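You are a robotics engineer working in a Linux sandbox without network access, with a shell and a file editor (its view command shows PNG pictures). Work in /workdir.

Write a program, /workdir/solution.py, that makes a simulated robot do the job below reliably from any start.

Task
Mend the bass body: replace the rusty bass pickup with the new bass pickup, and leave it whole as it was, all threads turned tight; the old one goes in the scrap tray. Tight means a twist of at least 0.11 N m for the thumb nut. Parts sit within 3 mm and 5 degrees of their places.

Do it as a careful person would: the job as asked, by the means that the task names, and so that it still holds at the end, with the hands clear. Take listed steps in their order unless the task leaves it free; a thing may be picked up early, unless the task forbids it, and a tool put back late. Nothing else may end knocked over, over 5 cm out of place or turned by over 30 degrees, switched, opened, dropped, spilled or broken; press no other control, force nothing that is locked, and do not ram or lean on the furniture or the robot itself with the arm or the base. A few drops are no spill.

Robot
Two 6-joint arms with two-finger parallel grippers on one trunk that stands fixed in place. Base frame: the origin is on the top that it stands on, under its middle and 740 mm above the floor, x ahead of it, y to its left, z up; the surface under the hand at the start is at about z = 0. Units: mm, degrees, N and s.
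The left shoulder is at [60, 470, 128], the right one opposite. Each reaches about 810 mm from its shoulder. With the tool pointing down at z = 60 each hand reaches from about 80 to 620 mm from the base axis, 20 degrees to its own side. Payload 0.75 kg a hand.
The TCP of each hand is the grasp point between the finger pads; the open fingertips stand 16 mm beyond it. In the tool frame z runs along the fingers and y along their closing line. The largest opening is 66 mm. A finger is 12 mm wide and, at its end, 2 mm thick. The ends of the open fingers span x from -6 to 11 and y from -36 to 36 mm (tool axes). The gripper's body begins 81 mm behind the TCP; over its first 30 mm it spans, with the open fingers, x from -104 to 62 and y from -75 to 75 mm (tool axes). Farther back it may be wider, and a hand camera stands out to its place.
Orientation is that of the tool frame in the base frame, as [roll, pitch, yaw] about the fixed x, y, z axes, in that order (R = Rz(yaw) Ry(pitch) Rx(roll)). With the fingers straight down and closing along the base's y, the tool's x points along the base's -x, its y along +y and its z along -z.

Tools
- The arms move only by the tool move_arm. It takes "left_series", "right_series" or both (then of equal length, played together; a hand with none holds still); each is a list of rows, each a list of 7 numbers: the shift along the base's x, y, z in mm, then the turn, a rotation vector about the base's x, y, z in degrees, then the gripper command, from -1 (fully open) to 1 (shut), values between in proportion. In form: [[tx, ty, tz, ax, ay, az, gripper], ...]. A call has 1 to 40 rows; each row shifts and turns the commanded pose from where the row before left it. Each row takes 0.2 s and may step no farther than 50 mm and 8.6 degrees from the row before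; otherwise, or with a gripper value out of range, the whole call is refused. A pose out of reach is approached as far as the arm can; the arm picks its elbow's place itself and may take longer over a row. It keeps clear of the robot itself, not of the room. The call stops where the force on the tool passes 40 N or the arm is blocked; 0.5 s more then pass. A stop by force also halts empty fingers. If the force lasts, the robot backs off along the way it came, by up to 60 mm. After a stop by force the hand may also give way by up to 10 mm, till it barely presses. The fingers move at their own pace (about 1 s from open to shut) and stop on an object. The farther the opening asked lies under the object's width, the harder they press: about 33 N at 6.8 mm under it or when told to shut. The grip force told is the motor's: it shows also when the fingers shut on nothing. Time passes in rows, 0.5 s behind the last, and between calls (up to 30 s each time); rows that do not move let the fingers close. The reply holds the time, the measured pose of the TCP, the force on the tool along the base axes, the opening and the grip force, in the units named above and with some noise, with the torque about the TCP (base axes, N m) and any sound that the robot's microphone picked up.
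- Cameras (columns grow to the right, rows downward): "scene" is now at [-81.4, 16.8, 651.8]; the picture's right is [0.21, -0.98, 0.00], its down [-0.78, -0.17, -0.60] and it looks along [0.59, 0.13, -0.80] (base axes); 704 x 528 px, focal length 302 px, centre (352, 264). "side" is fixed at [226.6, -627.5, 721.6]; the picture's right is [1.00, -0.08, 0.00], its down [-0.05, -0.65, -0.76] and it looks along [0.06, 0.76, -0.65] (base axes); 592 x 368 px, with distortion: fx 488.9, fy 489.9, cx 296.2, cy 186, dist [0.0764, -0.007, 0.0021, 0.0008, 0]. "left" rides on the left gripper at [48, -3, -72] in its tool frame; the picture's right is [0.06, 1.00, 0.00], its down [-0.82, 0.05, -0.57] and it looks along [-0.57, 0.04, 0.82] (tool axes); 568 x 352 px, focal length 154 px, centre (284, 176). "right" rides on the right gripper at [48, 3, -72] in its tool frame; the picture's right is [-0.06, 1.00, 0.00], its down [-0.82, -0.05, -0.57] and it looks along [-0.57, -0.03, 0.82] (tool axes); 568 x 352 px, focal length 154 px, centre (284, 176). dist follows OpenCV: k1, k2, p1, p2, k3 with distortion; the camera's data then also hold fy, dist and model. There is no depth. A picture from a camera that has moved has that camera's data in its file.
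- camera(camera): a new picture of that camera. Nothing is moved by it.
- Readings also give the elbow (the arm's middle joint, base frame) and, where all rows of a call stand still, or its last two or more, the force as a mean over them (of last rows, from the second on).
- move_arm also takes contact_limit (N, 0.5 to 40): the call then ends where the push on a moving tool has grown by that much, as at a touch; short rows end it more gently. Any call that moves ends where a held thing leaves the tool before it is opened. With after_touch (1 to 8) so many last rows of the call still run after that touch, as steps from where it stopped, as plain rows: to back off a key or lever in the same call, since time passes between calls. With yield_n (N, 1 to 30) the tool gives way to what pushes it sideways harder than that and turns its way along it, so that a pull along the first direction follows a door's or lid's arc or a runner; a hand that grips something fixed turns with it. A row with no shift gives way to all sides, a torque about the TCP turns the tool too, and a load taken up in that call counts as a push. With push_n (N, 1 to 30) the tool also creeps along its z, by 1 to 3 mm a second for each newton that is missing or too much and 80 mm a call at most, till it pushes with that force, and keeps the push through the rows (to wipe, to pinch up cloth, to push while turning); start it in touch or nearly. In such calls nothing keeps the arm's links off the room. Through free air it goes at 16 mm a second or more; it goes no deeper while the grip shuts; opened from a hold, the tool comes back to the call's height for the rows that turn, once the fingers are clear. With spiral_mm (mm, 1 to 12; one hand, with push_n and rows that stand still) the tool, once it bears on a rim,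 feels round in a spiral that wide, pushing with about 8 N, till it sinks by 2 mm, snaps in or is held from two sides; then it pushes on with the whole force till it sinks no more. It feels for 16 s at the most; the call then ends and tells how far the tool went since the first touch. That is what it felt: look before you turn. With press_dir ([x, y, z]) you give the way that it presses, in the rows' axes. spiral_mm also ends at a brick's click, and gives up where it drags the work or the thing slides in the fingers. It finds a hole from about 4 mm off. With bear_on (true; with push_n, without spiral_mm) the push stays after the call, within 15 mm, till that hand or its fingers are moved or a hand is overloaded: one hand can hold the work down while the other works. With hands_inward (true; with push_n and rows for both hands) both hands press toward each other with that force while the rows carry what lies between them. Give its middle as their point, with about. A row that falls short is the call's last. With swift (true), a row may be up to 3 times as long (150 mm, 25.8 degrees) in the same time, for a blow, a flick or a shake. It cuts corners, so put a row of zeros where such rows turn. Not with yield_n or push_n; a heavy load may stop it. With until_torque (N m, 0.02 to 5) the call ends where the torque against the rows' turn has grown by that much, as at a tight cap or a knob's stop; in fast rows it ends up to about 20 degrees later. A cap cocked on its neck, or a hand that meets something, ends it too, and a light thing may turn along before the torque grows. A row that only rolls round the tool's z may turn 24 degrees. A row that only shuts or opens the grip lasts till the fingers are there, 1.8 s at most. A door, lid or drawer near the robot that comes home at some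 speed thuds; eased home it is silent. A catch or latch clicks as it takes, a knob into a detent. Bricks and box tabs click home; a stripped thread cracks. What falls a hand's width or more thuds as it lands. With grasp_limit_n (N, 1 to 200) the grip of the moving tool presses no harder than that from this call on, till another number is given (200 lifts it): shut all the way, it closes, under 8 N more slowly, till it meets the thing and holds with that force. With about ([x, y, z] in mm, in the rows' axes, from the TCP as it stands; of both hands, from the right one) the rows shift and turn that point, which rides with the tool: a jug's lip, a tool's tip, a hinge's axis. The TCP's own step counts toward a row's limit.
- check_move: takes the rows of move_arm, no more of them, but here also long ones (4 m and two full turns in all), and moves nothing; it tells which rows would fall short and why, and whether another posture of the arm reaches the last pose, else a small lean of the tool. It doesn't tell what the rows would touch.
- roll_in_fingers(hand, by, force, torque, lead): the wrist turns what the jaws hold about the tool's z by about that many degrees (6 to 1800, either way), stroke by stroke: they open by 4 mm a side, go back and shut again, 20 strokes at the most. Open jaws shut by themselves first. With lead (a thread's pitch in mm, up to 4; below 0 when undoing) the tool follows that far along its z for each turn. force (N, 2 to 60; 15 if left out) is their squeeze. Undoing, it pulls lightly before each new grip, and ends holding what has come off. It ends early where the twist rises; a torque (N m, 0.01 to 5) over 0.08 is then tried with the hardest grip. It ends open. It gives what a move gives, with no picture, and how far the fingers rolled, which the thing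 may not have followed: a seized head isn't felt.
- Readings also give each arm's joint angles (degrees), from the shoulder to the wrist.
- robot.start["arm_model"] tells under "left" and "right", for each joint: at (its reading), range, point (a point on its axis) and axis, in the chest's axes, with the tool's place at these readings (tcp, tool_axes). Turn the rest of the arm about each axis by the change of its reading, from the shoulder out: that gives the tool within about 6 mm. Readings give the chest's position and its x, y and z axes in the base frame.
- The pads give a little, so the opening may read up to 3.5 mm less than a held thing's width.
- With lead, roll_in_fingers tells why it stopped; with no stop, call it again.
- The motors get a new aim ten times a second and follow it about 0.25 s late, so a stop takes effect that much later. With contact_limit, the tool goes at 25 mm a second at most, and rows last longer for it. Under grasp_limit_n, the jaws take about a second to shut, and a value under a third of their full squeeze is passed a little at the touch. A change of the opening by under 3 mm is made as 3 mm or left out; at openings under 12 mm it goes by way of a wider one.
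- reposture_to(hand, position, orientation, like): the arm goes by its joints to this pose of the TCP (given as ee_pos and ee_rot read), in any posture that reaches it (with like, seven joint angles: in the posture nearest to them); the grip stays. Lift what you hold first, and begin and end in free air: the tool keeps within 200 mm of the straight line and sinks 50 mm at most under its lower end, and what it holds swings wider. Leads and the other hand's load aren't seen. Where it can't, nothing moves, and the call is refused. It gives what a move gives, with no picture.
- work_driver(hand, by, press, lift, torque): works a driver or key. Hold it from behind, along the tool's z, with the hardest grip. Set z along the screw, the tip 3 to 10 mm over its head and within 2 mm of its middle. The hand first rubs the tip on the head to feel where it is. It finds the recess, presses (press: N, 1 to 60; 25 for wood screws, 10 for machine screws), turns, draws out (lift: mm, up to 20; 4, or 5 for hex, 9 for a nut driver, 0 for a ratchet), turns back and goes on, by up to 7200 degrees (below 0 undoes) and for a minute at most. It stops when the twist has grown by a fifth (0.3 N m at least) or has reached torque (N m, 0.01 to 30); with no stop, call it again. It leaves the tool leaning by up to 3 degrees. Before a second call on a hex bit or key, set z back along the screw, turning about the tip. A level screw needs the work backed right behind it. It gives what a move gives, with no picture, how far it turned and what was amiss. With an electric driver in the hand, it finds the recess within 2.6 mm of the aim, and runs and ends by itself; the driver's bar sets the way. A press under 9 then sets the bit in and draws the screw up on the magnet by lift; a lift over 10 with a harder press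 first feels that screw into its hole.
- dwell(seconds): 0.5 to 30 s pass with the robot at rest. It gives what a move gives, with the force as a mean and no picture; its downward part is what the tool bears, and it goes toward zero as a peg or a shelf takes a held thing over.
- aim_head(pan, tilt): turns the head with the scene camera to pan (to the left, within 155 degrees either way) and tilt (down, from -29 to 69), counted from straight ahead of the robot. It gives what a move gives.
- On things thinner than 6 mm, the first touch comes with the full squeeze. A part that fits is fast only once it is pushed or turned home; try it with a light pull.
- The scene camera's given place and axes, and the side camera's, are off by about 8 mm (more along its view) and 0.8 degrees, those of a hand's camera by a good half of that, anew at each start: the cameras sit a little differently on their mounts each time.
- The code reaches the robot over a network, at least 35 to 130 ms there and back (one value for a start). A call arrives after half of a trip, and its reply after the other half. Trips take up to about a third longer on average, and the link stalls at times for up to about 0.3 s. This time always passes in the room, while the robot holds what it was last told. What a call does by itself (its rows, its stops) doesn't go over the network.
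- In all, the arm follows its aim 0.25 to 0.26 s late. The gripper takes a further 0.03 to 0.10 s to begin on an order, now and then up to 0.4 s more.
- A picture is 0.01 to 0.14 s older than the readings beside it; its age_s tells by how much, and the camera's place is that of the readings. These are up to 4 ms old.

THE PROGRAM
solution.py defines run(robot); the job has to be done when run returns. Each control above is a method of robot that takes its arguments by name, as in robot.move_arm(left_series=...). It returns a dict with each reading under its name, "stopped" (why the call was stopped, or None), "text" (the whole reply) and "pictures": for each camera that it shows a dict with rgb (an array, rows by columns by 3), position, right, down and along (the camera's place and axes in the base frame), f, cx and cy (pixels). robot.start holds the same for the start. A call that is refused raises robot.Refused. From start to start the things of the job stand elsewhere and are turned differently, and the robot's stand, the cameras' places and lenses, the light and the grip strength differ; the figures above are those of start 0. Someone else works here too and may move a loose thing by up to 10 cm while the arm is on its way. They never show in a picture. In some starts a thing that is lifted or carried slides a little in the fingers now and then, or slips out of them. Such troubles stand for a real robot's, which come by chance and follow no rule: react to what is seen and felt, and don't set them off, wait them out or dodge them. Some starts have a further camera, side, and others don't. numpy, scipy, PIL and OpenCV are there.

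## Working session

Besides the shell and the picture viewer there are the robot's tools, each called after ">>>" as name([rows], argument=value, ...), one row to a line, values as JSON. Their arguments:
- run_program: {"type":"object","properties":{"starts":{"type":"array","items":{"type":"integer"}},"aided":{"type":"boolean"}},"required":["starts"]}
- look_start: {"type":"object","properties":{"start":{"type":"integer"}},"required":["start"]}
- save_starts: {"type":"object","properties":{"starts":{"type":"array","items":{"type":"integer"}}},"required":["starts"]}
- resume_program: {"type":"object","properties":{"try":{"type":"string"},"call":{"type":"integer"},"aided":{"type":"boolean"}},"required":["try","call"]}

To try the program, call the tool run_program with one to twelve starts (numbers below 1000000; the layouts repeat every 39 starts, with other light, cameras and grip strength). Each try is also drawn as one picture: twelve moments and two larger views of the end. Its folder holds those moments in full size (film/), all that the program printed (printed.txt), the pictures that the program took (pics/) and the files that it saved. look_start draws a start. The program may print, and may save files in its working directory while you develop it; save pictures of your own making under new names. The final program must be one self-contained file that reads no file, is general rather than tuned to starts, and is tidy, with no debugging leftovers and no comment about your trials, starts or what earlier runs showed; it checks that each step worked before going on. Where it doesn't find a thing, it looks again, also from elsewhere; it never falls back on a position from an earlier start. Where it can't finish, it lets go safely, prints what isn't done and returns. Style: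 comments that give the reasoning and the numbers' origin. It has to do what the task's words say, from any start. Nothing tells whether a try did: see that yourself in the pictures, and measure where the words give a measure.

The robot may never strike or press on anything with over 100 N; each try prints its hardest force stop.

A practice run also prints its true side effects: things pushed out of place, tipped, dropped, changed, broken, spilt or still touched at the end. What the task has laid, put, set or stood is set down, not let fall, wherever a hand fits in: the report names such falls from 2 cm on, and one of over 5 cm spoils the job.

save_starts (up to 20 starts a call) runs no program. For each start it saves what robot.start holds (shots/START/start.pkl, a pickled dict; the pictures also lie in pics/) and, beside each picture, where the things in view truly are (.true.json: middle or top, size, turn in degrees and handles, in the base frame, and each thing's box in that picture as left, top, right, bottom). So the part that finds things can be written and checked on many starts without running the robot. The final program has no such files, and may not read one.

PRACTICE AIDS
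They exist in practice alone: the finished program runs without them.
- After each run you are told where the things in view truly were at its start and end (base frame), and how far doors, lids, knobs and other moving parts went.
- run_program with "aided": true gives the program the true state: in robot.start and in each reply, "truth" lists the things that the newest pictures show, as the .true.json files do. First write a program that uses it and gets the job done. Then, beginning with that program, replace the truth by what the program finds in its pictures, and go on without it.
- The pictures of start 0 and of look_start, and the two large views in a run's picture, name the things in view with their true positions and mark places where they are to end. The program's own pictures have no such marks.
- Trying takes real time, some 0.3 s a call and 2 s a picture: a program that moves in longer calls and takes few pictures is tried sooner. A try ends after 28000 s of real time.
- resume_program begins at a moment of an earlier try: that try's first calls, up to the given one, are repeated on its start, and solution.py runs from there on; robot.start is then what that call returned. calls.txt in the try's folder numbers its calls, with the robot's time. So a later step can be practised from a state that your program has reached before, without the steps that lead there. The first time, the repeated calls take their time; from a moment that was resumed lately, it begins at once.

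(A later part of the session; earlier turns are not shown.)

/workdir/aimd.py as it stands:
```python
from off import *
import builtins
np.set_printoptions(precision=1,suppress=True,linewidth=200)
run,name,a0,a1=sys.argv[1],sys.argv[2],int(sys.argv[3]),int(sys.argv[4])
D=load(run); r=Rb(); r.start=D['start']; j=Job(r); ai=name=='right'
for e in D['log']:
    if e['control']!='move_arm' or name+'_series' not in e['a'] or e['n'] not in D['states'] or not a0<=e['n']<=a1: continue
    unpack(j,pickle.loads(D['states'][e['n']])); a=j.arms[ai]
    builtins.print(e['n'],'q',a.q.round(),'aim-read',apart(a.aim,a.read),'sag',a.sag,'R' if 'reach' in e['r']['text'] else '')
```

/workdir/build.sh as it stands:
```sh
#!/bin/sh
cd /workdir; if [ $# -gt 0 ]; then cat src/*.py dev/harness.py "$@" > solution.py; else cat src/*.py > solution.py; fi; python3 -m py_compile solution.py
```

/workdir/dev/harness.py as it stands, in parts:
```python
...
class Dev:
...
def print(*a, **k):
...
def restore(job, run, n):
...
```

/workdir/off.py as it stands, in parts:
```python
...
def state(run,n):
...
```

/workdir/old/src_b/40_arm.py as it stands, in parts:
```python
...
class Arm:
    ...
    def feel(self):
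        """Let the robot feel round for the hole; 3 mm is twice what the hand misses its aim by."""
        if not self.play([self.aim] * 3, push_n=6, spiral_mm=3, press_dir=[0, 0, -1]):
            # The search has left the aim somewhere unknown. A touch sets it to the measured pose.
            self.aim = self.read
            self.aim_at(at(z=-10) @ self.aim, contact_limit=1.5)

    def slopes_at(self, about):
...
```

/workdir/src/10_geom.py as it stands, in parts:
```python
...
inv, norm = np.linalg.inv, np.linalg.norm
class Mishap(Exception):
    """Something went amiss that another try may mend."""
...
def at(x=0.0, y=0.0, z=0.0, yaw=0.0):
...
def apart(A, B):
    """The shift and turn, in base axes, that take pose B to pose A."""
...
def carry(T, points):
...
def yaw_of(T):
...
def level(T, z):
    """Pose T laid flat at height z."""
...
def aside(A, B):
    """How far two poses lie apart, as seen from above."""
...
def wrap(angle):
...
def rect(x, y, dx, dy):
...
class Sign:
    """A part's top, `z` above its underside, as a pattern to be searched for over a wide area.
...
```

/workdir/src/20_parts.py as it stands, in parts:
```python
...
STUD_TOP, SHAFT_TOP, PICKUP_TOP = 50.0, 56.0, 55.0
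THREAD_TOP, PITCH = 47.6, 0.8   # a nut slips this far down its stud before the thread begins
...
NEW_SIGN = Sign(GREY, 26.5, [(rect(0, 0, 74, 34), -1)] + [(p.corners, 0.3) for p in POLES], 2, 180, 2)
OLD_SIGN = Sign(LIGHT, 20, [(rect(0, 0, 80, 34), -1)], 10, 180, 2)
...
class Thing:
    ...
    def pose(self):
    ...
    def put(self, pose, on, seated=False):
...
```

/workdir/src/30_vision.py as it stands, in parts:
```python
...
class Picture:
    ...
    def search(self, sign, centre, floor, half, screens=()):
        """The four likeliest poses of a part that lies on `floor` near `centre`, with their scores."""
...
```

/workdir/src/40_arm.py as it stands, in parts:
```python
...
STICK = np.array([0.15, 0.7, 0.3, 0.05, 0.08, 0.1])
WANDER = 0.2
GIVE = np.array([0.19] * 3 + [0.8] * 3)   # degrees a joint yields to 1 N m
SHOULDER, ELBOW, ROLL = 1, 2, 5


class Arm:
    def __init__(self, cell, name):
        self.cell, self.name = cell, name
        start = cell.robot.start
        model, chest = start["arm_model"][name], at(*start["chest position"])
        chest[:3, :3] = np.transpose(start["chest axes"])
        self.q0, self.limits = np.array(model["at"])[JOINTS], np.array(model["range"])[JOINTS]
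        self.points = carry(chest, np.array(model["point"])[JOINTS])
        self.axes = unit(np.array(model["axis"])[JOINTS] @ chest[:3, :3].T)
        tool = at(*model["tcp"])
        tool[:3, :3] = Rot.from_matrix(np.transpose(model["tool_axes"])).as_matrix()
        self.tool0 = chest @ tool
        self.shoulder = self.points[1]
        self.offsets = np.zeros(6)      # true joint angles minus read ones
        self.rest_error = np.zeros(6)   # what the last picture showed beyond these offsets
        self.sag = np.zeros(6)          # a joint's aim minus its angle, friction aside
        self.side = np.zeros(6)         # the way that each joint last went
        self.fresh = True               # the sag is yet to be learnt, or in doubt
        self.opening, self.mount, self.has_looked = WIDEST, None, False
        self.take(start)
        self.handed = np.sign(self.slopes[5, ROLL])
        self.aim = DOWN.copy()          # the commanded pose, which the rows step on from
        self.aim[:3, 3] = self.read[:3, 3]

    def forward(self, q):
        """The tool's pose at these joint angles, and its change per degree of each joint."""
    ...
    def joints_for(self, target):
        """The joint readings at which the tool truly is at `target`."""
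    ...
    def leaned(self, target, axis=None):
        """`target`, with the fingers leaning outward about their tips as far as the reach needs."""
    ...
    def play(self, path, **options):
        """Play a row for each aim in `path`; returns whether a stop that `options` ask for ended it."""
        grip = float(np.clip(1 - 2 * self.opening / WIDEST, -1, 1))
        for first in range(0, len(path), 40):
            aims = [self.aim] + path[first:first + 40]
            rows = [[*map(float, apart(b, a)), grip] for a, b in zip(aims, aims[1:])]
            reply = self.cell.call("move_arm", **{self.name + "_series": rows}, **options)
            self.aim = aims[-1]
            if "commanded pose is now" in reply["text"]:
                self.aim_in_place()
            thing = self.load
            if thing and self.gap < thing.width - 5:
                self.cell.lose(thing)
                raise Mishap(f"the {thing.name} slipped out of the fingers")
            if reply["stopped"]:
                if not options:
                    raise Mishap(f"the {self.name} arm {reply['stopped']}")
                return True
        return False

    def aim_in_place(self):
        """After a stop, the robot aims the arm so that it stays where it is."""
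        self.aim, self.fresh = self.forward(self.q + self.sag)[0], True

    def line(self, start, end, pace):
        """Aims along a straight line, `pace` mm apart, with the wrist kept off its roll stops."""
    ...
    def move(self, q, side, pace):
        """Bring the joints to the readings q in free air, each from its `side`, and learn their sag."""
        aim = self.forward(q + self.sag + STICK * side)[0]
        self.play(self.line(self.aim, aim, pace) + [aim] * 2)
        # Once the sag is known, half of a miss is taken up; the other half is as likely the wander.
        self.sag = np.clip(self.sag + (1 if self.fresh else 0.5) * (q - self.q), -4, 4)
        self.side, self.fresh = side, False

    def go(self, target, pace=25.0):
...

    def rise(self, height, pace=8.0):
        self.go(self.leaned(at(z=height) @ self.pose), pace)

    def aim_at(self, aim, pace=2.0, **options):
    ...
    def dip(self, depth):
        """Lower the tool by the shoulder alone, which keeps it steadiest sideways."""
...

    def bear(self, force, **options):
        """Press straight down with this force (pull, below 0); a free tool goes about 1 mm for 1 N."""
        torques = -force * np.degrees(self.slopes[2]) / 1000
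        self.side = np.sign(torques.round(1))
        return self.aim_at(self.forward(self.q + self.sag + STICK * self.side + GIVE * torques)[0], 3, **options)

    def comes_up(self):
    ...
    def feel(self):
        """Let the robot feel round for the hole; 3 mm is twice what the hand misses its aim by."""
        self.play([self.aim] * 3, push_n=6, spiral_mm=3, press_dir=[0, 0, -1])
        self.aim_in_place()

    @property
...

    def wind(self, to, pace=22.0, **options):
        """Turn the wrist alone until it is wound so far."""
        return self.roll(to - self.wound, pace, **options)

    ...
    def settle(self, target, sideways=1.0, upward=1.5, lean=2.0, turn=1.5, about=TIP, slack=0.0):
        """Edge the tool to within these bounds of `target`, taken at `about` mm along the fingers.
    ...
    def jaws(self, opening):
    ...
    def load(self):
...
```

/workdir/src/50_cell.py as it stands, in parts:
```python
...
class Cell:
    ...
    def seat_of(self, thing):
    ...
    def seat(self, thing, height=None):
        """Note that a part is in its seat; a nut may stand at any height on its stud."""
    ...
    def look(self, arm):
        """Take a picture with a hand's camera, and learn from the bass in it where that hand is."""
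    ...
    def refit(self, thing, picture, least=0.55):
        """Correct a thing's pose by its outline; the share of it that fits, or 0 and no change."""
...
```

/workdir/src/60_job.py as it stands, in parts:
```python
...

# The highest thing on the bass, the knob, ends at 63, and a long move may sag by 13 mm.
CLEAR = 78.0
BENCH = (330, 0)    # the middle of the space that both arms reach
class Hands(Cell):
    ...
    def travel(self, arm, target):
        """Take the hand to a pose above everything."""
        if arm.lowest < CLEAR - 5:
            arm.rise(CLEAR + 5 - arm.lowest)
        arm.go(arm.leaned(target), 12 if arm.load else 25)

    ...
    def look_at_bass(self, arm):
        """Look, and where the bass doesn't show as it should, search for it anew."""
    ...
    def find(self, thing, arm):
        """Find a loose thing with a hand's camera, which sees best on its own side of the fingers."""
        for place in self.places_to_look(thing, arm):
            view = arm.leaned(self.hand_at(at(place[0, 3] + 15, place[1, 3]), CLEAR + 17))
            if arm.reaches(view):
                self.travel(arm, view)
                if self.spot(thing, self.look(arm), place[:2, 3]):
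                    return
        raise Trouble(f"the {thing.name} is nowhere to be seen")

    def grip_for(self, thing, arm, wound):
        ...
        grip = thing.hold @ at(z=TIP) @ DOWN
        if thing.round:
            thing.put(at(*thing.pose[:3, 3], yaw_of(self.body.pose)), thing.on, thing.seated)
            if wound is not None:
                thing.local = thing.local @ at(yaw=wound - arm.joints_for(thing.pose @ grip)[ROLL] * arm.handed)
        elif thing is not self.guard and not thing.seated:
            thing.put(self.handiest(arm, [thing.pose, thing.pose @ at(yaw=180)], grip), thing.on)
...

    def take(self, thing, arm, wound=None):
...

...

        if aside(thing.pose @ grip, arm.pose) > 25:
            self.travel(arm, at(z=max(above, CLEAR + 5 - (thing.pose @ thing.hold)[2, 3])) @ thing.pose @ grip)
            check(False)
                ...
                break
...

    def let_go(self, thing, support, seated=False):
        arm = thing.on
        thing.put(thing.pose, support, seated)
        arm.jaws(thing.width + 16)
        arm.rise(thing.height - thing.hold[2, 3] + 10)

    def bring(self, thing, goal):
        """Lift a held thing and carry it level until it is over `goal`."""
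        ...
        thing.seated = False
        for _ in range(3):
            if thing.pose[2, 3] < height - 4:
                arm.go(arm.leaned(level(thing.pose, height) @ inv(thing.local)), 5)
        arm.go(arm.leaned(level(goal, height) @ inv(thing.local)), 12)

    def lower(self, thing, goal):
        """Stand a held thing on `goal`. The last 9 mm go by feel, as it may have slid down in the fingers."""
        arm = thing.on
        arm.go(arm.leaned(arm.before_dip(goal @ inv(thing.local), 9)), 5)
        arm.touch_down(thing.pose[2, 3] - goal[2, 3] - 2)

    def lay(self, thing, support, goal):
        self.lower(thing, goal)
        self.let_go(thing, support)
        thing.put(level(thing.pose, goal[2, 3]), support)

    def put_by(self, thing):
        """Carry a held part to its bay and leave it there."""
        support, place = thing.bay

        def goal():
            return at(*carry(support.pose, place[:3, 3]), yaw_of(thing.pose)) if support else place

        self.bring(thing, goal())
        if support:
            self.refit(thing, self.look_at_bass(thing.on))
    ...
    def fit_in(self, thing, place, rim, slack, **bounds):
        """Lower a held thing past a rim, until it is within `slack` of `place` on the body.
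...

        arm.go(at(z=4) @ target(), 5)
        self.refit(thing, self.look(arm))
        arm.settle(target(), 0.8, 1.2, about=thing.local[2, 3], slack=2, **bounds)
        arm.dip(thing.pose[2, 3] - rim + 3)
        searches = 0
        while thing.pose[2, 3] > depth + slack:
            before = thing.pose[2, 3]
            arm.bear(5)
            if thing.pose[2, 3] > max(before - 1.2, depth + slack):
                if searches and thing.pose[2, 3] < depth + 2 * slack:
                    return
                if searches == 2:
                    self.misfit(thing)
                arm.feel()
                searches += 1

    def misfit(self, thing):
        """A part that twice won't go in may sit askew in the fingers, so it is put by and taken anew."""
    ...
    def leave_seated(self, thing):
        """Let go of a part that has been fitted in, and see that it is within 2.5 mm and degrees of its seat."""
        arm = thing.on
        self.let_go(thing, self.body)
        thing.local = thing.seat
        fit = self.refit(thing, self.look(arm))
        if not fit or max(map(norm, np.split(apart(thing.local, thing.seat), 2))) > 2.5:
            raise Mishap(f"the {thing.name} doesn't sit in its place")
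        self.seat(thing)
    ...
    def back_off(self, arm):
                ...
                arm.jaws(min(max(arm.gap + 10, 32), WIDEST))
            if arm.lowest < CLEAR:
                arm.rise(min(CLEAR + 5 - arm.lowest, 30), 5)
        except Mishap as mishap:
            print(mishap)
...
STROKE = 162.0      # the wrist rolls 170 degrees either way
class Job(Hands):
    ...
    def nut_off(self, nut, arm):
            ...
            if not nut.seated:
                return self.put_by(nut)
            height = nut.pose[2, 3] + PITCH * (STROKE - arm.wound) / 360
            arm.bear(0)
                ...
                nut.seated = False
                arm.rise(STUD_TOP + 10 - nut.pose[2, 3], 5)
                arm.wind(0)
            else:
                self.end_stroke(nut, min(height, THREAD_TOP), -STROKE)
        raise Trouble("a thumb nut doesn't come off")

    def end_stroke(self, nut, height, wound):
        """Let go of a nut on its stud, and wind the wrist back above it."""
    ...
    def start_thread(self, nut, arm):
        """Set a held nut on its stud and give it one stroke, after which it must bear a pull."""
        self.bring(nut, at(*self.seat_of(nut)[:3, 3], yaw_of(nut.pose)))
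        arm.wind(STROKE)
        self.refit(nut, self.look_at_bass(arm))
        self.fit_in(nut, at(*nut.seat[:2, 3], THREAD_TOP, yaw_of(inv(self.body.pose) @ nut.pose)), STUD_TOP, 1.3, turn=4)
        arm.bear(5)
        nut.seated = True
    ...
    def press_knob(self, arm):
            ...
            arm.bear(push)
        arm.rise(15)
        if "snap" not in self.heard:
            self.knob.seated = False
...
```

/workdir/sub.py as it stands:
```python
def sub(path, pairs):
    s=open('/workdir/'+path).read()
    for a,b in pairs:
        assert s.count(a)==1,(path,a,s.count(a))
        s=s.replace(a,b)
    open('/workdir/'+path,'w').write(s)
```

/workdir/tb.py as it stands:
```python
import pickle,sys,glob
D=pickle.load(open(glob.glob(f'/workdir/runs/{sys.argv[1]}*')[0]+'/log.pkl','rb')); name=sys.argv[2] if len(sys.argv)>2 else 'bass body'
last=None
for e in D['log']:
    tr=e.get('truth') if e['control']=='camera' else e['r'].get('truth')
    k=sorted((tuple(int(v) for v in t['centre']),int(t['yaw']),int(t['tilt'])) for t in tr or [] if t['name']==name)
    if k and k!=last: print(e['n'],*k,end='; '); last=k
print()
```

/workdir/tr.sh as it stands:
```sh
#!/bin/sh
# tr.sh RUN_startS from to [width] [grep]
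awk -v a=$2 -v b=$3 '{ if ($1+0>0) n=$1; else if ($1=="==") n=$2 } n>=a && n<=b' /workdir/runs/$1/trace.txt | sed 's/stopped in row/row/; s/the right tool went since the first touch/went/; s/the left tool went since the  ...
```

```bash
cd /workdir; cat > dev/t1.py <<'E'

def exp(j,L,R):
    restore(j,'028_start7',337)
    R.aim_in_place()
    R.aim_at(at(z=-6) @ R.aim, contact_limit=1)
    R.aim_in_place()
    R.bear(3)
    R.jaws(27)
    R.rise(20)
    R.rise(20)
E
./build.sh dev/t1.py; grep -n "^33[5-9]\|^34[0-2]" runs/028_start7/calls.txt | cut -c1-150; ./tr.sh 028_start7 337 345
```

```text
335:335 588.2 s move_arm
336:336 589.4 s move_arm
337:337 607.4 s move_arm
338:338 609.4 s move_arm
339:339 612.0 s move_arm
340:340 614.2 s move_arm
341:341 614.3 s camera
342:342 615.8 s move_arm
337 R fit_in.feel *[1.3 -0.2 42.1|1.2 1.2 -0.5] F[-13 -10 7] M-0.14 g11.2 went: [2.5, 0.7, -0.6]
338 R guard_on.bear *[1.3 -0.2 42.3|1.5 1.4 -0.5] F[-13 -11 18] g11.2 
339 R let_go.jaws [66.0 -2.8 44.4|1.7 2.0 89.9] F[3 2 2] g27.0 
340 R rise.go [72.8 -8.7 58.4|2.0 2.5 89.6] F[-7 -6 -3] g27.9 
341   look [0.3 0.3 -1.6 0.9 -0.3 0.5] 127/181 
341   refit pickguard [0.5 0.7 6.1 0.8 -3.3 0.5] 132/143 
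!! the pickguard doesn't sit in its place; trying again
342 R back_off.jaws [79.4 -10.0 60.6|1.0 1.2 89.3] F[0 -2 -1] g37.8 
343 R rise.go [83.5 -9.7 85.8|0.3 0.5 88.8] F[-3 -3 -1] g37.8 
344 R travel.go [17.4 -2.9 87.6|0.9 -0.3 -1.1] F[4 7 2] g26.7 
345   look [-0.4 -0.1 0.4 -0.5 -0.3 -0.1] 210/220 
345   cand pickguard [334 -34 40 0]
345   refit pickguard [-0.6 1.7 0.5 0.0 -0.1 0.7] 120/126 
345   refit pickguard [0.4 -1.1 -5.7 -0.7 3.2 -0.7] 120/126 
```

>>> resume_program(try="028_start7", call=337, aided=true)

```text
start 7: the program ran to its end; ended at 616 s after 5 calls; force stops 0; side effects: none; picture: runs/029_start7/film.png
truly, at the start (base frame, mm): bass pickguard middle [326.0, -40.0, 49.0], turned -90.0 degrees; bass pickup middle [335.0, -70.0, 42.0], turned -90.0 degrees; bass pickup middle [219.0, 382.0, 14.0], turned -68.0 degrees; thumb nut middle [403.0, 51.0, 48.0], turned -90.0 degrees; thumb nut middle [263.0, -107.0, 48.0], turned -90.0 degrees; volume knob middle [253.0, 43.0, 53.0], turned -90.0 degrees; rusty bass pickup middle [335.0, 10.0, 42.0], turned -90.0 degrees; scrap tray top [246.0, 251.0, 4.0], turned -62.0 degrees; bass body middle [336.0, -23.0, 27.0], turned -90.0 degrees; bass body leaflet middle [603.0, -102.0, 139.0], turned -88.0 degrees; string retainer middle [321.0, -275.0, 14.0], turned 180.0 degrees; bushing nut middle [275.0, -275.0, 20.0], turned -90.0 degrees; scrap tray middle [246.0, 251.0, 12.0], turned -62.0 degrees; bushing nut middle [225.0, -275.0, 20.0], turned -90.0 degrees; string nut middle [365.0, -305.0, 18.0], turned 0.0 degrees; parts board middle [295.0, -305.0, 10.0], turned -90.0 degrees
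truly, at the end (base frame, mm): bass pickguard middle [324.0, -40.0, 49.0], turned -89.0 degrees; bass pickup middle [334.0, -70.0, 42.0], turned -89.0 degrees; bass pickup middle [332.0, 10.0, 42.0], turned -89.0 degrees; thumb nut middle [402.0, 109.0, 46.0], turned 152.0 degrees; thumb nut middle [426.0, -165.0, 46.0], turned 173.0 degrees; volume knob middle [270.0, 107.0, 50.0], turned -89.0 degrees; rusty bass pickup middle [244.0, 253.0, 18.0], turned -62.0 degrees; scrap tray top [246.0, 251.0, 4.0], turned -62.0 degrees; bass body middle [333.0, -22.0, 27.0], turned -89.0 degrees; scrap tray middle [246.0, 251.0, 12.0], turned -62.0 degrees; bass body leaflet middle [603.0, -102.0, 139.0], turned -88.0 degrees; string retainer middle [321.0, -275.0, 14.0], turned 180.0 degrees; bushing nut middle [275.0, -275.0, 20.0], turned -90.0 degrees; string nut middle [365.0, -305.0, 18.0], turned 0.0 degrees; parts board middle [295.0, -305.0, 10.0], turned -90.0 degrees; bushing nut middle [225.0, -275.0, 20.0], turned -90.0 degrees
```

```bash
cd /workdir; ./tr.sh 029_start7 0 999; python3 aimd.py 029_start7 right 330 350
```

```text
338 R run.exp *[1.0 -0.1 42.5|1.3 1.3 -0.4] F[3 4 5] g11.2 row 2: the force on the tool changed by as much as was asked; the commanded pose now lies o
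339 R exp.bear *[1.0 0.1 42.2|1.2 1.2 -0.5] F[3 4 12] g11.2 
340 R exp.jaws *[-4.3 1.2 42.5|1.6 1.6 -0.4] F[-1 1 12] g26.7 
341 R rise.go *[-3.8 -0.3 58.1|1.9 1.8 -0.6] F[3 4 -1] g27.3 
342 R rise.go *[-4.9 -0.9 75.7|2.0 1.9 -0.7] F[1 1 -2] g27.3 
338 q [ 52.  47.  49.   2.  84. -42.] aim-read [ 1.7  6.4  8.3  1.3 -1.2  0.1] sag [ 0.3 -0.3 -1.1 -0.1 -0.4  0.2] 
339 q [ 52.  46.  50.   2.  84. -42.] aim-read [-0.1  4.1 -4.   0.1 -0.2  0.3] sag [ 0.3 -0.3 -1.1 -0.1 -0.4  0.2] 
340 q [ 52.  46.  50.   2.  85. -42.] aim-read [ 5.2  2.7 -3.8  0.5 -0.6  0. ] sag [ 0.3 -0.3 -1.1 -0.1 -0.4  0.2] 
341 q [ 52.  46.  47.   2.  88. -42.] aim-read [ 1.5  8.7 21.4  2.3 -2.   0.4] sag [ 0.5 -0.4 -1.7 -0.2 -0.   0.2] 
342 q [ 52.  46.  45.   2.  91. -42.] aim-read [ 1.9  8.6 24.   2.4 -2.1  0.5] sag [ 0.5 -0.3 -2.2 -0.2  0.3  0.1] 
```

```bash
cd /workdir; grep '^338' runs/029_start7/trace.txt; cat runs/0*/trace.txt 2>/dev/null | grep -o "commanded pose[^|]*" | sed 's/[-0-9.]\+/N/g' | sort | uniq -c; python3 - <<'E'
import pickle,glob,re,collections
c=collections.Counter()
for f in glob.glob('/workdir/runs/0[012]*/log.pkl'):
    try: D=pickle.load(open(f,'rb'))
    except Exception as e: continue
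    L=D['log'] if isinstance(D,dict) and 'log' in D else []
    for e in L:
        if isinstance(e,dict) and 'r' in e and e['r'].get('stopped'):
            c[(re.sub(r'[-0-9.]+','N',e['r']['stopped']),tuple(sorted(k for k in e['a'] if 'series' not in k)))]+=1
for k,v in c.items(): print(v,k)
E
```

```text
338 R run.exp *[1.0 -0.1 42.5|1.3 1.3 -0.4] F[3 4 5] M-0.03 g11.2 stopped in row 2 (right hand): the force on the tool changed by as much as was asked; the commanded pose now lies on the row's line, as far along as the tool got
      5 commanded pose now lies on the row's line, as far along as the tool got
9 ('stopped in row N (right hand): the torque grew by the amount asked; the commanded pose is now the measured one', ('until_torque',))
9 ('stopped in row N (left hand): the torque grew by the amount asked; the commanded pose is now the measured one', ('until_torque',))
14 ('stopped in row N (right hand): it sank and bears again, or is held from two sides; the commanded pose is now the measured one', ('press_dir', 'push_n', 'spiral_mm'))
21 ('stopped in row N (left hand): it sank and bears again, or is held from two sides; the commanded pose is now the measured one', ('press_dir', 'push_n', 'spiral_mm'))
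3 ('stopped in row N (left hand): the held thing left the tool; the commanded pose is now the measured one', ())
1 ('the force on the tool changed by as much as was asked; the commanded pose is now the measured one', ('by', 'hand', 'lead'))
3 ('the jaws are shut, and hold nothing', ('by', 'hand', 'lead'))
2 ('stopped in row N (left hand): the arm was blocked (hand on something outside); the commanded pose is now the measured one', ())
30 ('stopped in row N (left hand): the force on the tool passed its limit at N N (the readings are from after the stop); the commanded pose is now the measured one', ())
4 ("stopped in row N (right hand): the force on the tool changed by as much as was asked; the commanded pose now lies on the row's line, as far along as the tool got", ('contact_limit',))
1 ("stopped in row N (left hand): the force on the tool changed by as much as was asked; the commanded pose now lies on the row's line, as far along as the tool got", ('contact_limit',))
```

```bash
cd /workdir; cat > dev/t1.py <<'E'

def exp(j,L,R):
    restore(j,'028_start7',337)
    R.play([R.aim]*10, yield_n=1)
    R.play([R.aim]*10, yield_n=1)
    R.aim_in_place()
    R.jaws(41)
    R.rise(20)
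    R.rise(20)
E
./build.sh dev/t1.py
```

```text
(no output)
```

>>> resume_program(try="028_start7", call=337, aided=true)

```text
start 7: the program ran to its end; ended at 618 s after 5 calls; force stops 0; side effects: none; picture: runs/030_start7/film.png
truly, at the start (base frame, mm): bass pickguard middle [326.0, -40.0, 49.0], turned -90.0 degrees; bass pickup middle [335.0, -70.0, 42.0], turned -90.0 degrees; bass pickup middle [219.0, 382.0, 14.0], turned -68.0 degrees; thumb nut middle [403.0, 51.0, 48.0], turned -90.0 degrees; thumb nut middle [263.0, -107.0, 48.0], turned -90.0 degrees; volume knob middle [253.0, 43.0, 53.0], turned -90.0 degrees; rusty bass pickup middle [335.0, 10.0, 42.0], turned -90.0 degrees; scrap tray top [246.0, 251.0, 4.0], turned -62.0 degrees; bass body middle [336.0, -23.0, 27.0], turned -90.0 degrees; bass body leaflet middle [603.0, -102.0, 139.0], turned -88.0 degrees; string retainer middle [321.0, -275.0, 14.0], turned 180.0 degrees; bushing nut middle [275.0, -275.0, 20.0], turned -90.0 degrees; scrap tray middle [246.0, 251.0, 12.0], turned -62.0 degrees; bushing nut middle [225.0, -275.0, 20.0], turned -90.0 degrees; string nut middle [365.0, -305.0, 18.0], turned 0.0 degrees; parts board middle [295.0, -305.0, 10.0], turned -90.0 degrees
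truly, at the end (base frame, mm): bass pickguard middle [325.0, -40.0, 49.0], turned -88.0 degrees; bass pickup middle [334.0, -70.0, 42.0], turned -88.0 degrees; bass pickup middle [332.0, 10.0, 42.0], turned -88.0 degrees; thumb nut middle [402.0, 109.0, 46.0], turned 152.0 degrees; thumb nut middle [426.0, -165.0, 46.0], turned 173.0 degrees; volume knob middle [270.0, 107.0, 50.0], turned -89.0 degrees; rusty bass pickup middle [244.0, 253.0, 18.0], turned -62.0 degrees; scrap tray top [246.0, 251.0, 4.0], turned -62.0 degrees; bass body middle [333.0, -22.0, 27.0], turned -88.0 degrees; bass body leaflet middle [603.0, -102.0, 139.0], turned -88.0 degrees; scrap tray middle [246.0, 251.0, 12.0], turned -62.0 degrees; string retainer middle [321.0, -275.0, 14.0], turned 180.0 degrees; string nut middle [365.0, -305.0, 18.0], turned 0.0 degrees; bushing nut middle [275.0, -275.0, 20.0], turned -90.0 degrees; parts board middle [295.0, -305.0, 10.0], turned -90.0 degrees; bushing nut middle [225.0, -275.0, 20.0], turned -90.0 degrees
```

```bash
cd /workdir; ./tr.sh 030_start7 0 999 250; python3 aimd.py 030_start7 right 330 350;  python3 aimd.py 028_start7 right 325 345
```

```text
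338 R run.exp *[1.1 -0.3 42.4|1.3 1.3 -0.4] F[-13 -12 8] M-0.15 g11.2 
339 R run.exp *[1.1 -0.2 42.4|1.3 1.3 -0.4] F[-12 -11 8] M-0.1 g11.2 
340 R exp.jaws *[5.1 0.0 41.1|0.9 0.8 0.1] F[-6 -3 6] g41.9 
341 R rise.go *[16.1 -5.3 54.7|0.8 1.0 -0.6] F[-3 -2 -1] g41.2 
342 R rise.go *[16.0 -5.7 72.7|0.8 1.2 -0.7] F[-2 -2 -2] g41.2 
338 q [ 52.  47.  49.   2.  84. -42.] aim-read [ 1.9  6.3  8.2  1.4 -1.3  0. ] sag [ 0.3 -0.3 -1.1 -0.1 -0.4  0.2] 
339 q [ 52.  47.  49.   2.  84. -42.] aim-read [ 1.7  6.4  8.3  1.3 -1.2  0.1] sag [ 0.3 -0.3 -1.1 -0.1 -0.4  0.2] 
340 q [ 52.  47.  49.   2.  84. -43.] aim-read [-2.3  5.7  9.   0.8 -0.7 -0.3] sag [ 0.3 -0.3 -1.1 -0.1 -0.4  0.2] 
341 q [ 50.  47.  46.   2.  87. -43.] aim-read [-9.  12.9 23.2  2.2 -1.7  0.9] sag [ 1.5 -1.3 -0.4  0.1 -0.2  0.6] 
342 q [ 50.  47.  42.   2.  90. -43.] aim-read [-9.5 12.6 25.2  2.4 -1.7  0.9] sag [ 1.5 -1.3 -0.6  0.2 -0.1  0.6] 
326 q [ 70.  -2. 118.   2.  62. -23.] aim-read [ 1.9  8.4  5.7  1.8 -0.7 -0.1] sag [ 0.2  0.5 -0.6 -0.1 -1.   0.2] 
327 q [ 62.  29.  74.   2.  75. -32.] aim-read [ 2.   6.1  1.5  0.7 -0.5 -0. ] sag [ 0.3  0.2 -0.8 -0.1 -0.6  0.3] 
329 q [ 62.  29.  73.   2.  76. -32.] aim-read [ 2.6  5.6 12.3  2.1 -1.2 -0.2] sag [ 0.2 -0.  -0.6 -0.1 -0.7  0.3] 
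330 q [ 52.  44.  49.   2.  87. -42.] aim-read [ 2.8  5.5  3.3  0.9 -0.9  0.2] sag [ 0.3 -0.1 -0.9 -0.1 -0.6  0.2] 
331 q [ 52.  44.  51.   2.  84. -42.] aim-read [ 1.9  5.6 14.8  2.  -1.7  0.3] sag [ 0.3 -0.3 -0.8 -0.1 -0.7  0.1] 
333 q [ 52.  44.  51.   2.  83. -43.] aim-read [ 0.1  6.5  7.6  1.1 -1.   0.3] sag [ 0.3 -0.3 -1.1 -0.1 -0.4  0.2] 
334 q [ 52.  44.  52.   2.  83. -42.] aim-read [ 0.8  6.5  1.6  0.8 -0.8  0.6] sag [ 0.3 -0.3 -1.1 -0.1 -0.4  0.2] 
335 q [ 52.  45.  51.   2.  83. -42.] aim-read [-0.7  3.7 -4.9  0.  -0.3  0.4] sag [ 0.3 -0.3 -1.1 -0.1 -0.4  0.2] 
336 q [ 52.  45.  51.   2.  83. -42.] aim-read [-0.5  3.5 -6.5 -0.1 -0.1  0.2] sag [ 0.3 -0.3 -1.1 -0.1 -0.4  0.2] 
337 q [ 52.  46.  50.   2.  84. -42.] aim-read [ 1.7  6.4  8.3  1.3 -1.2  0.1] sag [ 0.3 -0.3 -1.1 -0.1 -0.4  0.2] 
338 q [ 52.  47.  49.   2.  85. -42.] aim-read [-0.2  3.9 -3.9  0.4 -0.6  0. ] sag [ 0.3 -0.3 -1.1 -0.1 -0.4  0.2] 
339 q [ 52.  47.  49.   2.  85. -42.] aim-read [ 1.2  2.6 -4.2  0.4 -0.5 -0.2] sag [ 0.3 -0.3 -1.1 -0.1 -0.4  0.2] 
340 q [ 51.  47.  46.   2.  88. -43.] aim-read [-5.  12.6 24.3  2.6 -2.   0.4] sag [ 1.2 -1.  -1.1  0.  -0.2  0.8] 
342 q [ 51.  47.  45.   2.  88. -43.] aim-read [-11.2  14.2  20.4   2.1  -1.4   1.2] sag [ 1.2 -1.  -1.1  0.  -0.2  0.8] 
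343 q [ 50.  47.  41.   2.  92. -42.] aim-read [-9.8 11.5 21.5  1.9 -1.4  0.9] sag [ 1.3 -0.9 -1.   0.1  0.   0.7] 
344 q [56. 36. 60.  3. 83. 53.] aim-read [-12.7  13.5  26.2   1.8  -2.1   0.9] sag [ 1.7 -0.9 -1.7 -0.4  0.6  1. ] 
```

```bash
cd /workdir; cp -r src old/src_c; python3 - <<'E'
from sub import sub
sub('src/40_arm.py',[
('''GIVE = np.array([0.19] * 3 + [0.8] * 3)   # degrees a joint yields to 1 N m
''','''GIVE = np.array([0.19] * 3 + [0.8] * 3)   # degrees a joint yields to 1 N m
DROOP = 4.5                               # degrees the shoulder sinks for each metre of reach
'''),
('''        self.fresh = True               # the sag is yet to be learnt, or in doubt
''','''        self.fresh = True               # the sag is yet to be learnt
        self.adrift = False             # the robot has changed the aim, which it doesn't report
'''),
('''            self.aim = aims[-1]
            if "commanded pose is now" in reply["text"]:
                self.aim_in_place()
''','''            self.aim = aims[-1]
            if reply["stopped"]:        # the robot then aims the arm so that it stays where it is
                self.aim, self.adrift = self.aim_for(self.q, 0), True
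'''),
('''    def aim_in_place(self):
        """After a stop, the robot aims the arm so that it stays where it is."""
        self.aim, self.fresh = self.forward(self.q + self.sag)[0], True
''','''    def aim_for(self, q, side, torques=0):
        """The aim at which the joints, each coming from its `side`, read q and exert these torques."""
        lead = self.sag + STICK * side + GIVE * torques
        lead[SHOULDER] += DROOP * (np.degrees(self.forward(q)[1][2, SHOULDER]) / 1000 + 0.4)
        return self.forward(q + lead)[0]
'''),
('''        aim = self.forward(q + self.sag + STICK * side)[0]
        self.play(self.line(self.aim, aim, pace) + [aim] * 2)
        # Once the sag is known, half of a miss is taken up; the other half is as likely the wander.
        self.sag = np.clip(self.sag + (1 if self.fresh else 0.5) * (q - self.q), -4, 4)
        self.side, self.fresh = side, False
''','''        self.aim_at(self.aim_for(q, side), pace)
        if self.adrift:
            self.aim, self.adrift = self.aim_for(self.q, side), np.abs(q - self.q).max() > 1
        else:
            # Once the sag is known, half of a miss is taken up; the other half is as likely the wander.
            self.sag = np.clip(self.sag + (1 if self.fresh else 0.5) * (q - self.q), -5, 5)
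        self.side, self.fresh = side, False
'''),
('''    def rise(self, height, pace=8.0):
        self.go(self.leaned(at(z=height) @ self.pose), pace)
''','''    def rise_to(self, height, pace=8.0):
        """Lift the fingertips, or the underside of what they hold, to within 4 mm of this height or above."""
        target = self.leaned(at(z=height - self.lowest) @ self.pose)
        for _ in range(5):
            if self.lowest > height - 4:
                return
            self.go(target, pace)
        raise Mishap(f"the {self.name} hand doesn't rise")
'''),
('''        return self.aim_at(self.forward(self.q + self.sag + STICK * self.side + GIVE * torques)[0], 3, **options)
''','''        self.aim_at(self.aim_for(self.q, self.side, torques), 3)
'''),
('def bear(self, force, **options):','def bear(self, force):'),
('''        self.play([self.aim] * 3, push_n=6, spiral_mm=3, press_dir=[0, 0, -1])
        self.aim_in_place()
''','''        if not self.play([self.aim] * 3, push_n=6, spiral_mm=3, press_dir=[0, 0, -1]):
            # A search that runs out leaves the aim up to 15 mm aside; a stop at a touch brings it back.
            self.aim_at(at(z=-8) @ self.aim, contact_limit=1)
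            self.aim, self.adrift = self.aim_for(self.q, 0), True
'''),
])
sub('src/60_job.py',[
('''a long move may sag by 13 mm.
CLEAR = 78.0''','''a long move may sag by 16 mm.
CLEAR = 86.0'''),
('''        if arm.lowest < CLEAR - 5:
            arm.rise(CLEAR + 5 - arm.lowest)
''','''        arm.rise_to(CLEAR)
'''),
('place[1, 3]), CLEAR + 17))','place[1, 3]), CLEAR + 9))'),
('CLEAR + 5 - (thing.pose @ thing.hold)[2, 3]','CLEAR - (thing.pose @ thing.hold)[2, 3]'),
('''    def let_go(self, thing, support, seated=False):
        arm = thing.on
        thing.put(thing.pose, support, seated)
        arm.jaws(thing.width + 16)
        arm.rise(thing.height - thing.hold[2, 3] + 10)
''','''    def let_go(self, thing, support, seated=False):
        """An arm that has lost track of its aim may spring aside, so it opens its jaws wider."""
        arm = thing.on
        thing.put(thing.pose, support, seated)
        arm.jaws(thing.width + (28 if arm.adrift else 16))
        arm.rise_to(thing.pose[2, 3] + thing.height + 12)
'''),
('''        for _ in range(3):
            if thing.pose[2, 3] < height - 4:
                arm.go(arm.leaned(level(thing.pose, height) @ inv(thing.local)), 5)
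        arm.go(arm.leaned(level(goal''','''        arm.rise_to(height, 5)
        arm.go(arm.leaned(level(goal'''),
('''            return at(*carry(support.pose, place[:3, 3]), yaw_of(thing.pose)) if support else place
''','''            return support.pose @ place if support else place
'''),
('''        arm.go(at(z=4) @ target(), 5)
        self.refit(thing, self.look(arm))
        arm.settle(target(), 0.8, 1.2, about=thing.local[2, 3], slack=2, **bounds)
        arm.dip(thing.pose[2, 3] - rim + 3)
        searches = 0
        while thing.pose[2, 3] > depth + slack:
            before = thing.pose[2, 3]
            arm.bear(5)
            if thing.pose[2, 3] > max(before - 1.2, depth + slack):
                if searches and thing.pose[2, 3] < depth + 2 * slack:
                    return
                if searches == 2:
                    self.misfit(thing)
                arm.feel()
                searches += 1
''','''        for _ in range(3):
            arm.go(at(z=4) @ target(), 5)
            self.refit(thing, self.look(arm))
            arm.settle(target(), 0.8, 1.2, about=thing.local[2, 3], slack=2, **bounds)
            arm.dip(arm.lowest - rim + 3)
            if aside(thing.pose, self.body.pose @ place) < 2:
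                break
        searches, push = 0, 5
        while arm.lowest > depth + slack:
            before = arm.lowest
            arm.bear(push)
            if arm.lowest < max(before - 1.2, depth + slack):
                push = 5
            elif arm.force[2] < 6 and push < 11:    # only the joints' friction holds it up
                push += 3
            elif searches and arm.lowest < depth + 2 * slack:
                break
            elif searches == 2:
                self.misfit(thing)
            else:
                arm.feel()
                searches, push = searches + 1, 5
        if aside(thing.pose, self.body.pose @ place) > 6:       # it has sunk beside its place
            self.misfit(thing)
'''),
('''        """Let go of a part that has been fitted in, and see that it is within 2.5 mm and degrees of its seat."""
        arm = thing.on
        self.let_go(thing, self.body)
        thing.local = thing.seat
        fit = self.refit(thing, self.look(arm))
        if not fit or max(map(norm, np.split(apart(thing.local, thing.seat), 2))) > 2.5:
''','''        """Let go of a part that has been fitted in, and see that it neither stands proud nor lies askew."""
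        arm = thing.on
        self.let_go(thing, self.body)
        arm.rise_to(CLEAR)
        thing.local = thing.seat
        fit = self.refit(thing, self.look(arm))
        miss = apart(thing.local, thing.seat)
        if not fit or max(norm(miss[:2]), miss[2], norm(miss[3:])) > 3:
'''),
('''            if arm.lowest < CLEAR:
                arm.rise(min(CLEAR + 5 - arm.lowest, 30), 5)
''','''            arm.rise_to(CLEAR, 5)
'''),
('''                arm.rise(STUD_TOP + 10 - nut.pose[2, 3], 5)
                arm.wind(0)
''','''                return self.put_by(nut)
'''),
('''            else:
                self.end_stroke(nut, min(height, THREAD_TOP), -STROKE)
''','''            self.end_stroke(nut, min(height, THREAD_TOP), -STROKE)
'''),
('''        self.bring(nut, at(*self.seat_of(nut)[:3, 3], yaw_of(nut.pose)))
        arm.wind(STROKE)
        self.refit(nut, self.look_at_bass(arm))
        self.fit_in(nut, at(*nut.seat[:2, 3], THREAD_TOP, yaw_of(inv(self.body.pose) @ nut.pose)), STUD_TOP, 1.3, turn=4)
''','''        self.bring(nut, self.seat_of(nut))
        self.refit(nut, self.look_at_bass(arm))
        self.fit_in(nut, level(nut.seat, THREAD_TOP), STUD_TOP, 1.3, turn=4)
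'''),
('        arm.rise(15)\n','        arm.rise_to(CLEAR)\n'),
])
E
grep -n "rise(" src/*
```

```text
(no output)
```

```bash
cd /workdir; python3 - <<'E'
from sub import sub
sub('src/40_arm.py',[
('''    def wind(self, to, pace=22.0, **options):''','''    def wound_to(self, wound, pose, grip):
        """A round thing's pose, turned so that the wrist is wound so far when it holds it by `grip`."""
        return pose @ at(yaw=wound - self.joints_for(pose @ grip)[ROLL] * self.handed)

    def wind(self, to, pace=22.0, **options):'''),
])
sub('src/60_job.py',[
('''            thing.put(at(*thing.pose[:3, 3], yaw_of(self.body.pose)), thing.on, thing.seated)
            if wound is not None:
                thing.local = thing.local @ at(yaw=wound - arm.joints_for(thing.pose @ grip)[ROLL] * arm.handed)
''','''            pose = at(*thing.pose[:3, 3], yaw_of(self.body.pose))
            thing.put(pose if wound is None else arm.wound_to(wound, pose, grip), thing.on, thing.seated)
'''),
('''        self.bring(nut, self.seat_of(nut))
        self.refit(nut, self.look_at_bass(arm))
        self.fit_in(nut, level(nut.seat, THREAD_TOP), STUD_TOP, 1.3, turn=4)
''','''        arm.rise_to(STUD_TOP + 10, 5)
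        arm.wind(STROKE)        # the hand sinks as its camera swings round, so this is done off the stud
        goal = arm.wound_to(STROKE, self.seat_of(nut), inv(nut.local))
        self.bring(nut, goal)
        self.refit(nut, self.look_at_bass(arm))
        self.fit_in(nut, level(inv(self.body.pose) @ goal, THREAD_TOP), STUD_TOP, 1.3, turn=4)
'''),
])
E
grep -n "def nut_off" -A18 src/60_job.py; grep -n "cand\|refit.*rusty\|tray" runs/028_start11/trace.txt | head -30; python3 tb.py 028_start11 "rusty bass pickup" | tail -3
```

```text
346:    def nut_off(self, nut, arm):
347-        """Undo a nut stroke by stroke; a light pull after each lifts it as soon as it is free."""
348-        for _ in range(14):     # its 6.4 turns of thread take 8 strokes
349-            self.take(nut, arm, -STROKE if nut.seated else None)
350-            if not nut.seated:
351-                return self.put_by(nut)
352-            height = nut.pose[2, 3] + PITCH * (STROKE - arm.wound) / 360
353-            arm.bear(0)
354-            arm.wind(STROKE)
355-            if arm.comes_up():
356-                nut.seated = False
357-                return self.put_by(nut)
358-            self.end_stroke(nut, min(height, THREAD_TOP), -STROKE)
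359-        raise Trouble("a thumb nut doesn't come off")
360-
361-    def end_stroke(self, nut, height, wound):
362-        """Let go of a nut on its stud, and wind the wrist back above it."""
363-        arm = nut.on
364-        self.let_go(nut, self.body, True)
277:269   cand scrap tray [109 259 0 90] [-91 635 0 0] [185 -93 0 23]
280:271   cand scrap tray [118 260 0 90]
281:271   refit scrap tray [-2.4 -1.3 2.7 -0.2 0.5 -1.3] 56/62 
282:271   refit scrap tray [0.0 0.0 0.0 0.0 0.0 0.0] 49/78 FAILED
294:282   refit scrap tray [-1.2 1.0 -0.2 0.0 -0.5 0.0] 45/51 
302:289   cand scrap tray [115 260 0 90]
303:289   refit scrap tray [-1.1 -0.6 1.8 0.2 0.6 -1.3] 59/64 
304:289   refit scrap tray [0.0 0.0 0.0 0.0 0.0 0.0] 43/62 FAILED
305:289   refit scrap tray [-0.3 0.2 -0.6 0.4 0.5 -0.1] 59/64 
309:292   cand new pickup [153 273 4 90]
312:294   cand new pickup [161 274 4 90]
316:297   cand new pickup [509 235 0 60] [153 273 4 90]
319:299   cand new pickup [507 232 0 60]
381:348   cand thumb nut [421 -167 40 0] [354 -175 28 0] [354 -143 28 0]
505:460   cand thumb nut [408 104 40 0]
615:561   cand volume knob [274 110 40 0] [381 68 42 0] [222 -7 40 0] [213 -24 0 0]
1 ((335, 10, 42), -90, 0); 88 ((334, 11, 42), -90, 0); 168 ((334, 10, 42), -90, 0); 181 ((334, 10, 42), -89, 0); 278 ((334, 11, 42), -89, 0); 279 ((335, 11, 85), -89, 1); 280 ((335, 13, 90), -89, 1); 281 ((113, 248, 103), -90, 2); 283 ((110, 255, 28), -90, 2); 284 ((109, 258, 18), -91, 0); 
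```

```bash
cd /workdir; ./build.sh dev/none.py; cat pv.py; python3 - <<'E'
from off import *
import builtins
ims=[]
for run in ['028_start11','028_start25','028_start4','028_start7']:
    D=load(run)
    ns=[int(l.split()[0]) for l in open(f'runs/{run}/trace.txt') if 'cand scrap tray' in l]
    e=[e for e in D['log'] if e['n']==ns[-1]][0]; builtins.print(ns, e['camera'])
    ims.append(np.array(e['pic']['rgb']))
im=np.vstack([np.hstack(ims[:2]),np.hstack(ims[2:])])
cv2.imwrite('v/a.png',im[...,::-1])
E
```

```text
import pickle,sys,glob,numpy as np,cv2
from vis0 import tile
def load(run):
    return pickle.load(open(sorted(glob.glob(f'/workdir/runs/{run}*'))[0]+'/log.pkl','rb'))
if __name__=='__main__':
    D=load(sys.argv[1]); P={e['n']:e for e in D['log'] if e['control']=='camera'}
    sc=float(sys.argv[3]) if len(sys.argv)>3 else 1.4
    box=eval(sys.argv[4]) if len(sys.argv)>4 else (0,0,9999,9999)
    ims=[]
    for n in eval(sys.argv[2]+','):
        im=cv2.resize(np.ascontiguousarray(P[n]['pic']['rgb'][box[1]:box[3],box[0]:box[2]]),None,fx=sc,fy=sc,interpolation=cv2.INTER_CUBIC)
        cv2.putText(im,str(n),(4,16),0,.6,(255,255,0),2); ims.append(im)
    tile(ims,max(1,min(len(ims),1700//ims[0].shape[1])),'v/a.png')
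[269, 271, 289] left
[287, 289, 310] left
[277, 279, 300] left
[273, 275, 294] left
```

View /workdir/v/a.png

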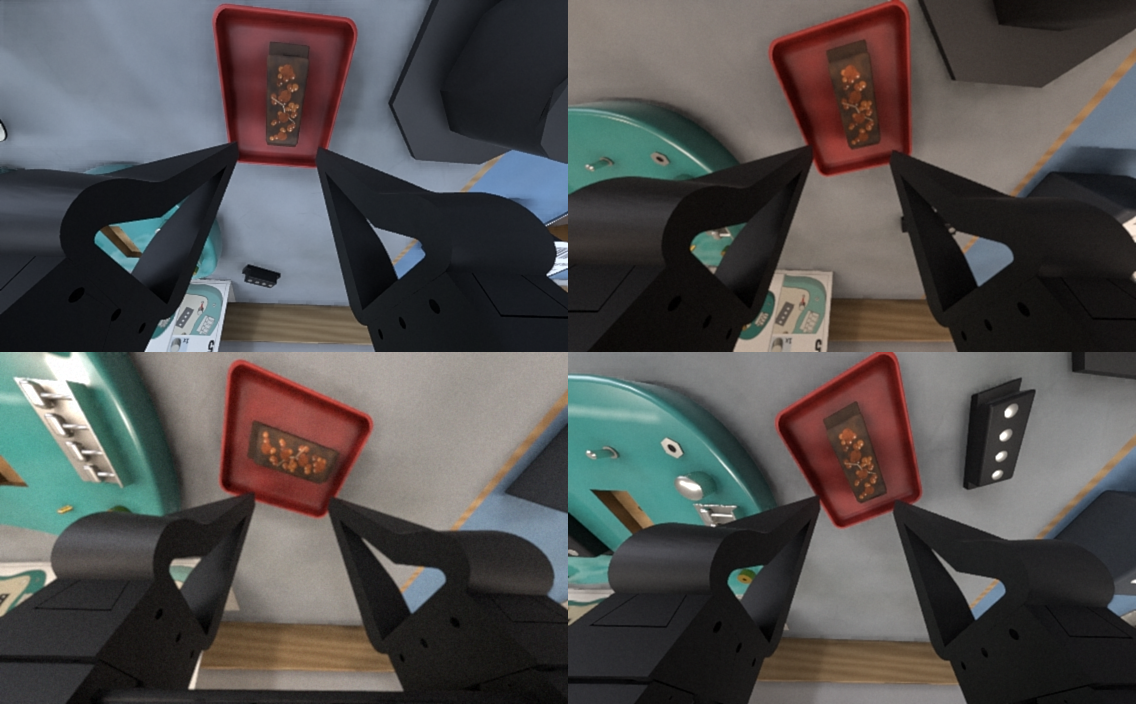

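```bash
cd /workdir; cat > /tmp/t5.py <<'E'
import sys; sys.path.insert(0,'/workdir')
from off import *
import builtins,io
np.set_printoptions(precision=2,suppress=True,linewidth=200)
Dev.out=io.StringIO()
for run,n in [('028_start11',289),('028_start25',310),('028_start4',300),('028_start7',294)]:
    j,arm,P=state(run,n)
    for nm,sg in [('old',OLD_SIGN),('red',Sign([1,0,0,0],20,[(rect(0,0,80,34),-1)],10,180,2)),('r-g',Sign([1,-.5,-.5,0],20,[(rect(0,0,80,34),-1)],10,180,2)),('new',NEW_SIGN)]:
        f=P.search(sg,j.old.pose[:2,3],4,130)
        builtins.print(run,nm,[(round(float(s),2),round(aside(p,j.old.pose)),round(wrap(2*(yaw_of(p)-yaw_of(j.old.pose)))/2)) for s,p in f[:2]])
    builtins.print('refit old',j.refit(j.old,P,0.1)); j.new.put(j.old.pose,None); j.old.local=None; builtins.print('as new',j.refit(j.new,P,0.1))
E
python3 /tmp/t5.py
```

```text
028_start11 old [(0.6, 157, 47), (0.44, 49, 2)]
028_start11 red [(0.6, 157, 47), (0.41, 51, 2)]
028_start11 r-g [(0.51, 33, -88), (0.49, 33, -88)]
028_start11 new [(0.41, 38, 2), (0.36, 43, 2)]
refit old 0.5434782608695652
as new 0.4251968503937008
028_start25 old [(0.7, 161, 13), (0.51, 148, 73)]
028_start25 red [(0.74, 163, 5), (0.51, 148, 73)]
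028_start25 r-g [(0.54, 166, 13), (0.52, 32, 88)]
028_start25 new [(0.35, 30, -2), (0.35, 43, -2)]
refit old 0.41304347826086957
as new 0.38016528925619836
028_start4 old [(0.66, 130, -84), (0.62, 129, -69)]
028_start4 red [(0.65, 135, -84), (0.63, 132, -69)]
028_start4 r-g [(0.64, 68, -1), (0.51, 32, 89)]
028_start4 new [(0.36, 55, 89), (0.34, 48, -1)]
refit old 0.5238095238095238
as new 0.4596774193548387
028_start7 old [(0.71, 108, -5), (0.65, 113, -13)]
028_start7 red [(0.67, 110, -5), (0.65, 113, -13)]
028_start7 r-g [(0.58, 82, -88), (0.52, 35, -88)]
028_start7 new [(0.47, 129, -5), (0.34, 43, 2)]
refit old 0.6436781609195402
as new 0.5206611570247934
```

```bash
cd /workdir; cat > /tmp/t5.py <<'E'
import sys; sys.path.insert(0,'/workdir')
from off import *
import builtins,io
np.set_printoptions(precision=2,suppress=True,linewidth=200)
Dev.out=io.StringIO()
for run,n in [('028_start11',289),('028_start25',310),('028_start4',300),('028_start7',294),('028_start11',292),('028_start7',297)]:
    try: j,arm,P=state(run,n)
    except Exception as e: builtins.print(run,n,e); continue
    for nm,sg in [('g-b',Sign([0,1,-1,0],26,[(rect(0,0,70,30),1)],10,180,2)),('2g-b',Sign([0,2,-2,0],26,[(rect(0,0,66,26),1)],10,180,2))]:
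        f=P.search(sg,j.old.pose[:2,3],4,130)
        builtins.print(run,'scene' if arm is None else '',nm,[(round(float(s),2),round(aside(p,j.old.pose)),round(wrap(2*(yaw_of(p)-yaw_of(j.old.pose)))/2)) for s,p in f[:3]])
E
python3 /tmp/t5.py; grep -l "rusty pickup slipped" runs/*/trace.txt; grep "cand rusty" runs/*/trace.txt | head
```

```text
028_start11  g-b [(0.45, 0, 2), (0.17, 38, 9), (0.16, 38, -6)]
028_start11  2g-b [(0.62, 3, -6), (0.25, 34, -6), (0.22, 39, 9)]
028_start25  g-b [(0.44, 3, -2), (0.17, 37, -10), (0.13, 41, -10)]
028_start25  2g-b [(0.61, 1, -2), (0.23, 76, 73), (0.22, 36, -10)]
028_start4  g-b [(0.47, 2, -1), (0.2, 37, 6), (0.16, 41, 6)]
028_start4  2g-b [(0.63, 1, -1), (0.27, 35, -1), (0.24, 38, -1)]
028_start7  g-b [(0.45, 0, 2), (0.18, 38, 17), (0.16, 39, 2)]
028_start7  2g-b [(0.62, 4, -5), (0.32, 32, -5), (0.21, 39, 25)]
028_start11 scene g-b [(0.46, 199, -88), (0.44, 4, 2), (0.42, 179, -88)]
028_start11 scene 2g-b [(0.62, 5, 2), (0.61, 197, -88), (0.55, 181, -88)]
028_start7 scene g-b [(0.49, 10, 2), (0.25, 206, 32), (0.25, 33, 2)]
028_start7 scene 2g-b [(0.67, 11, 2), (0.34, 31, 10), (0.29, 207, -80)]
runs/024_start0/trace.txt
runs/024_start0/trace.txt:310   cand rusty pickup [94 427 0 53] [142 229 4 158] [150 329 4 158] [186 219 0 172]
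runs/024_start0/trace.txt:313   cand rusty pickup [184 319 4 158] [-16 443 0 38] [116 243 4 158]
runs/024_start0/trace.txt:315   cand rusty pickup [111 454 0 90] [179 316 4 158] [141 226 4 165]
```

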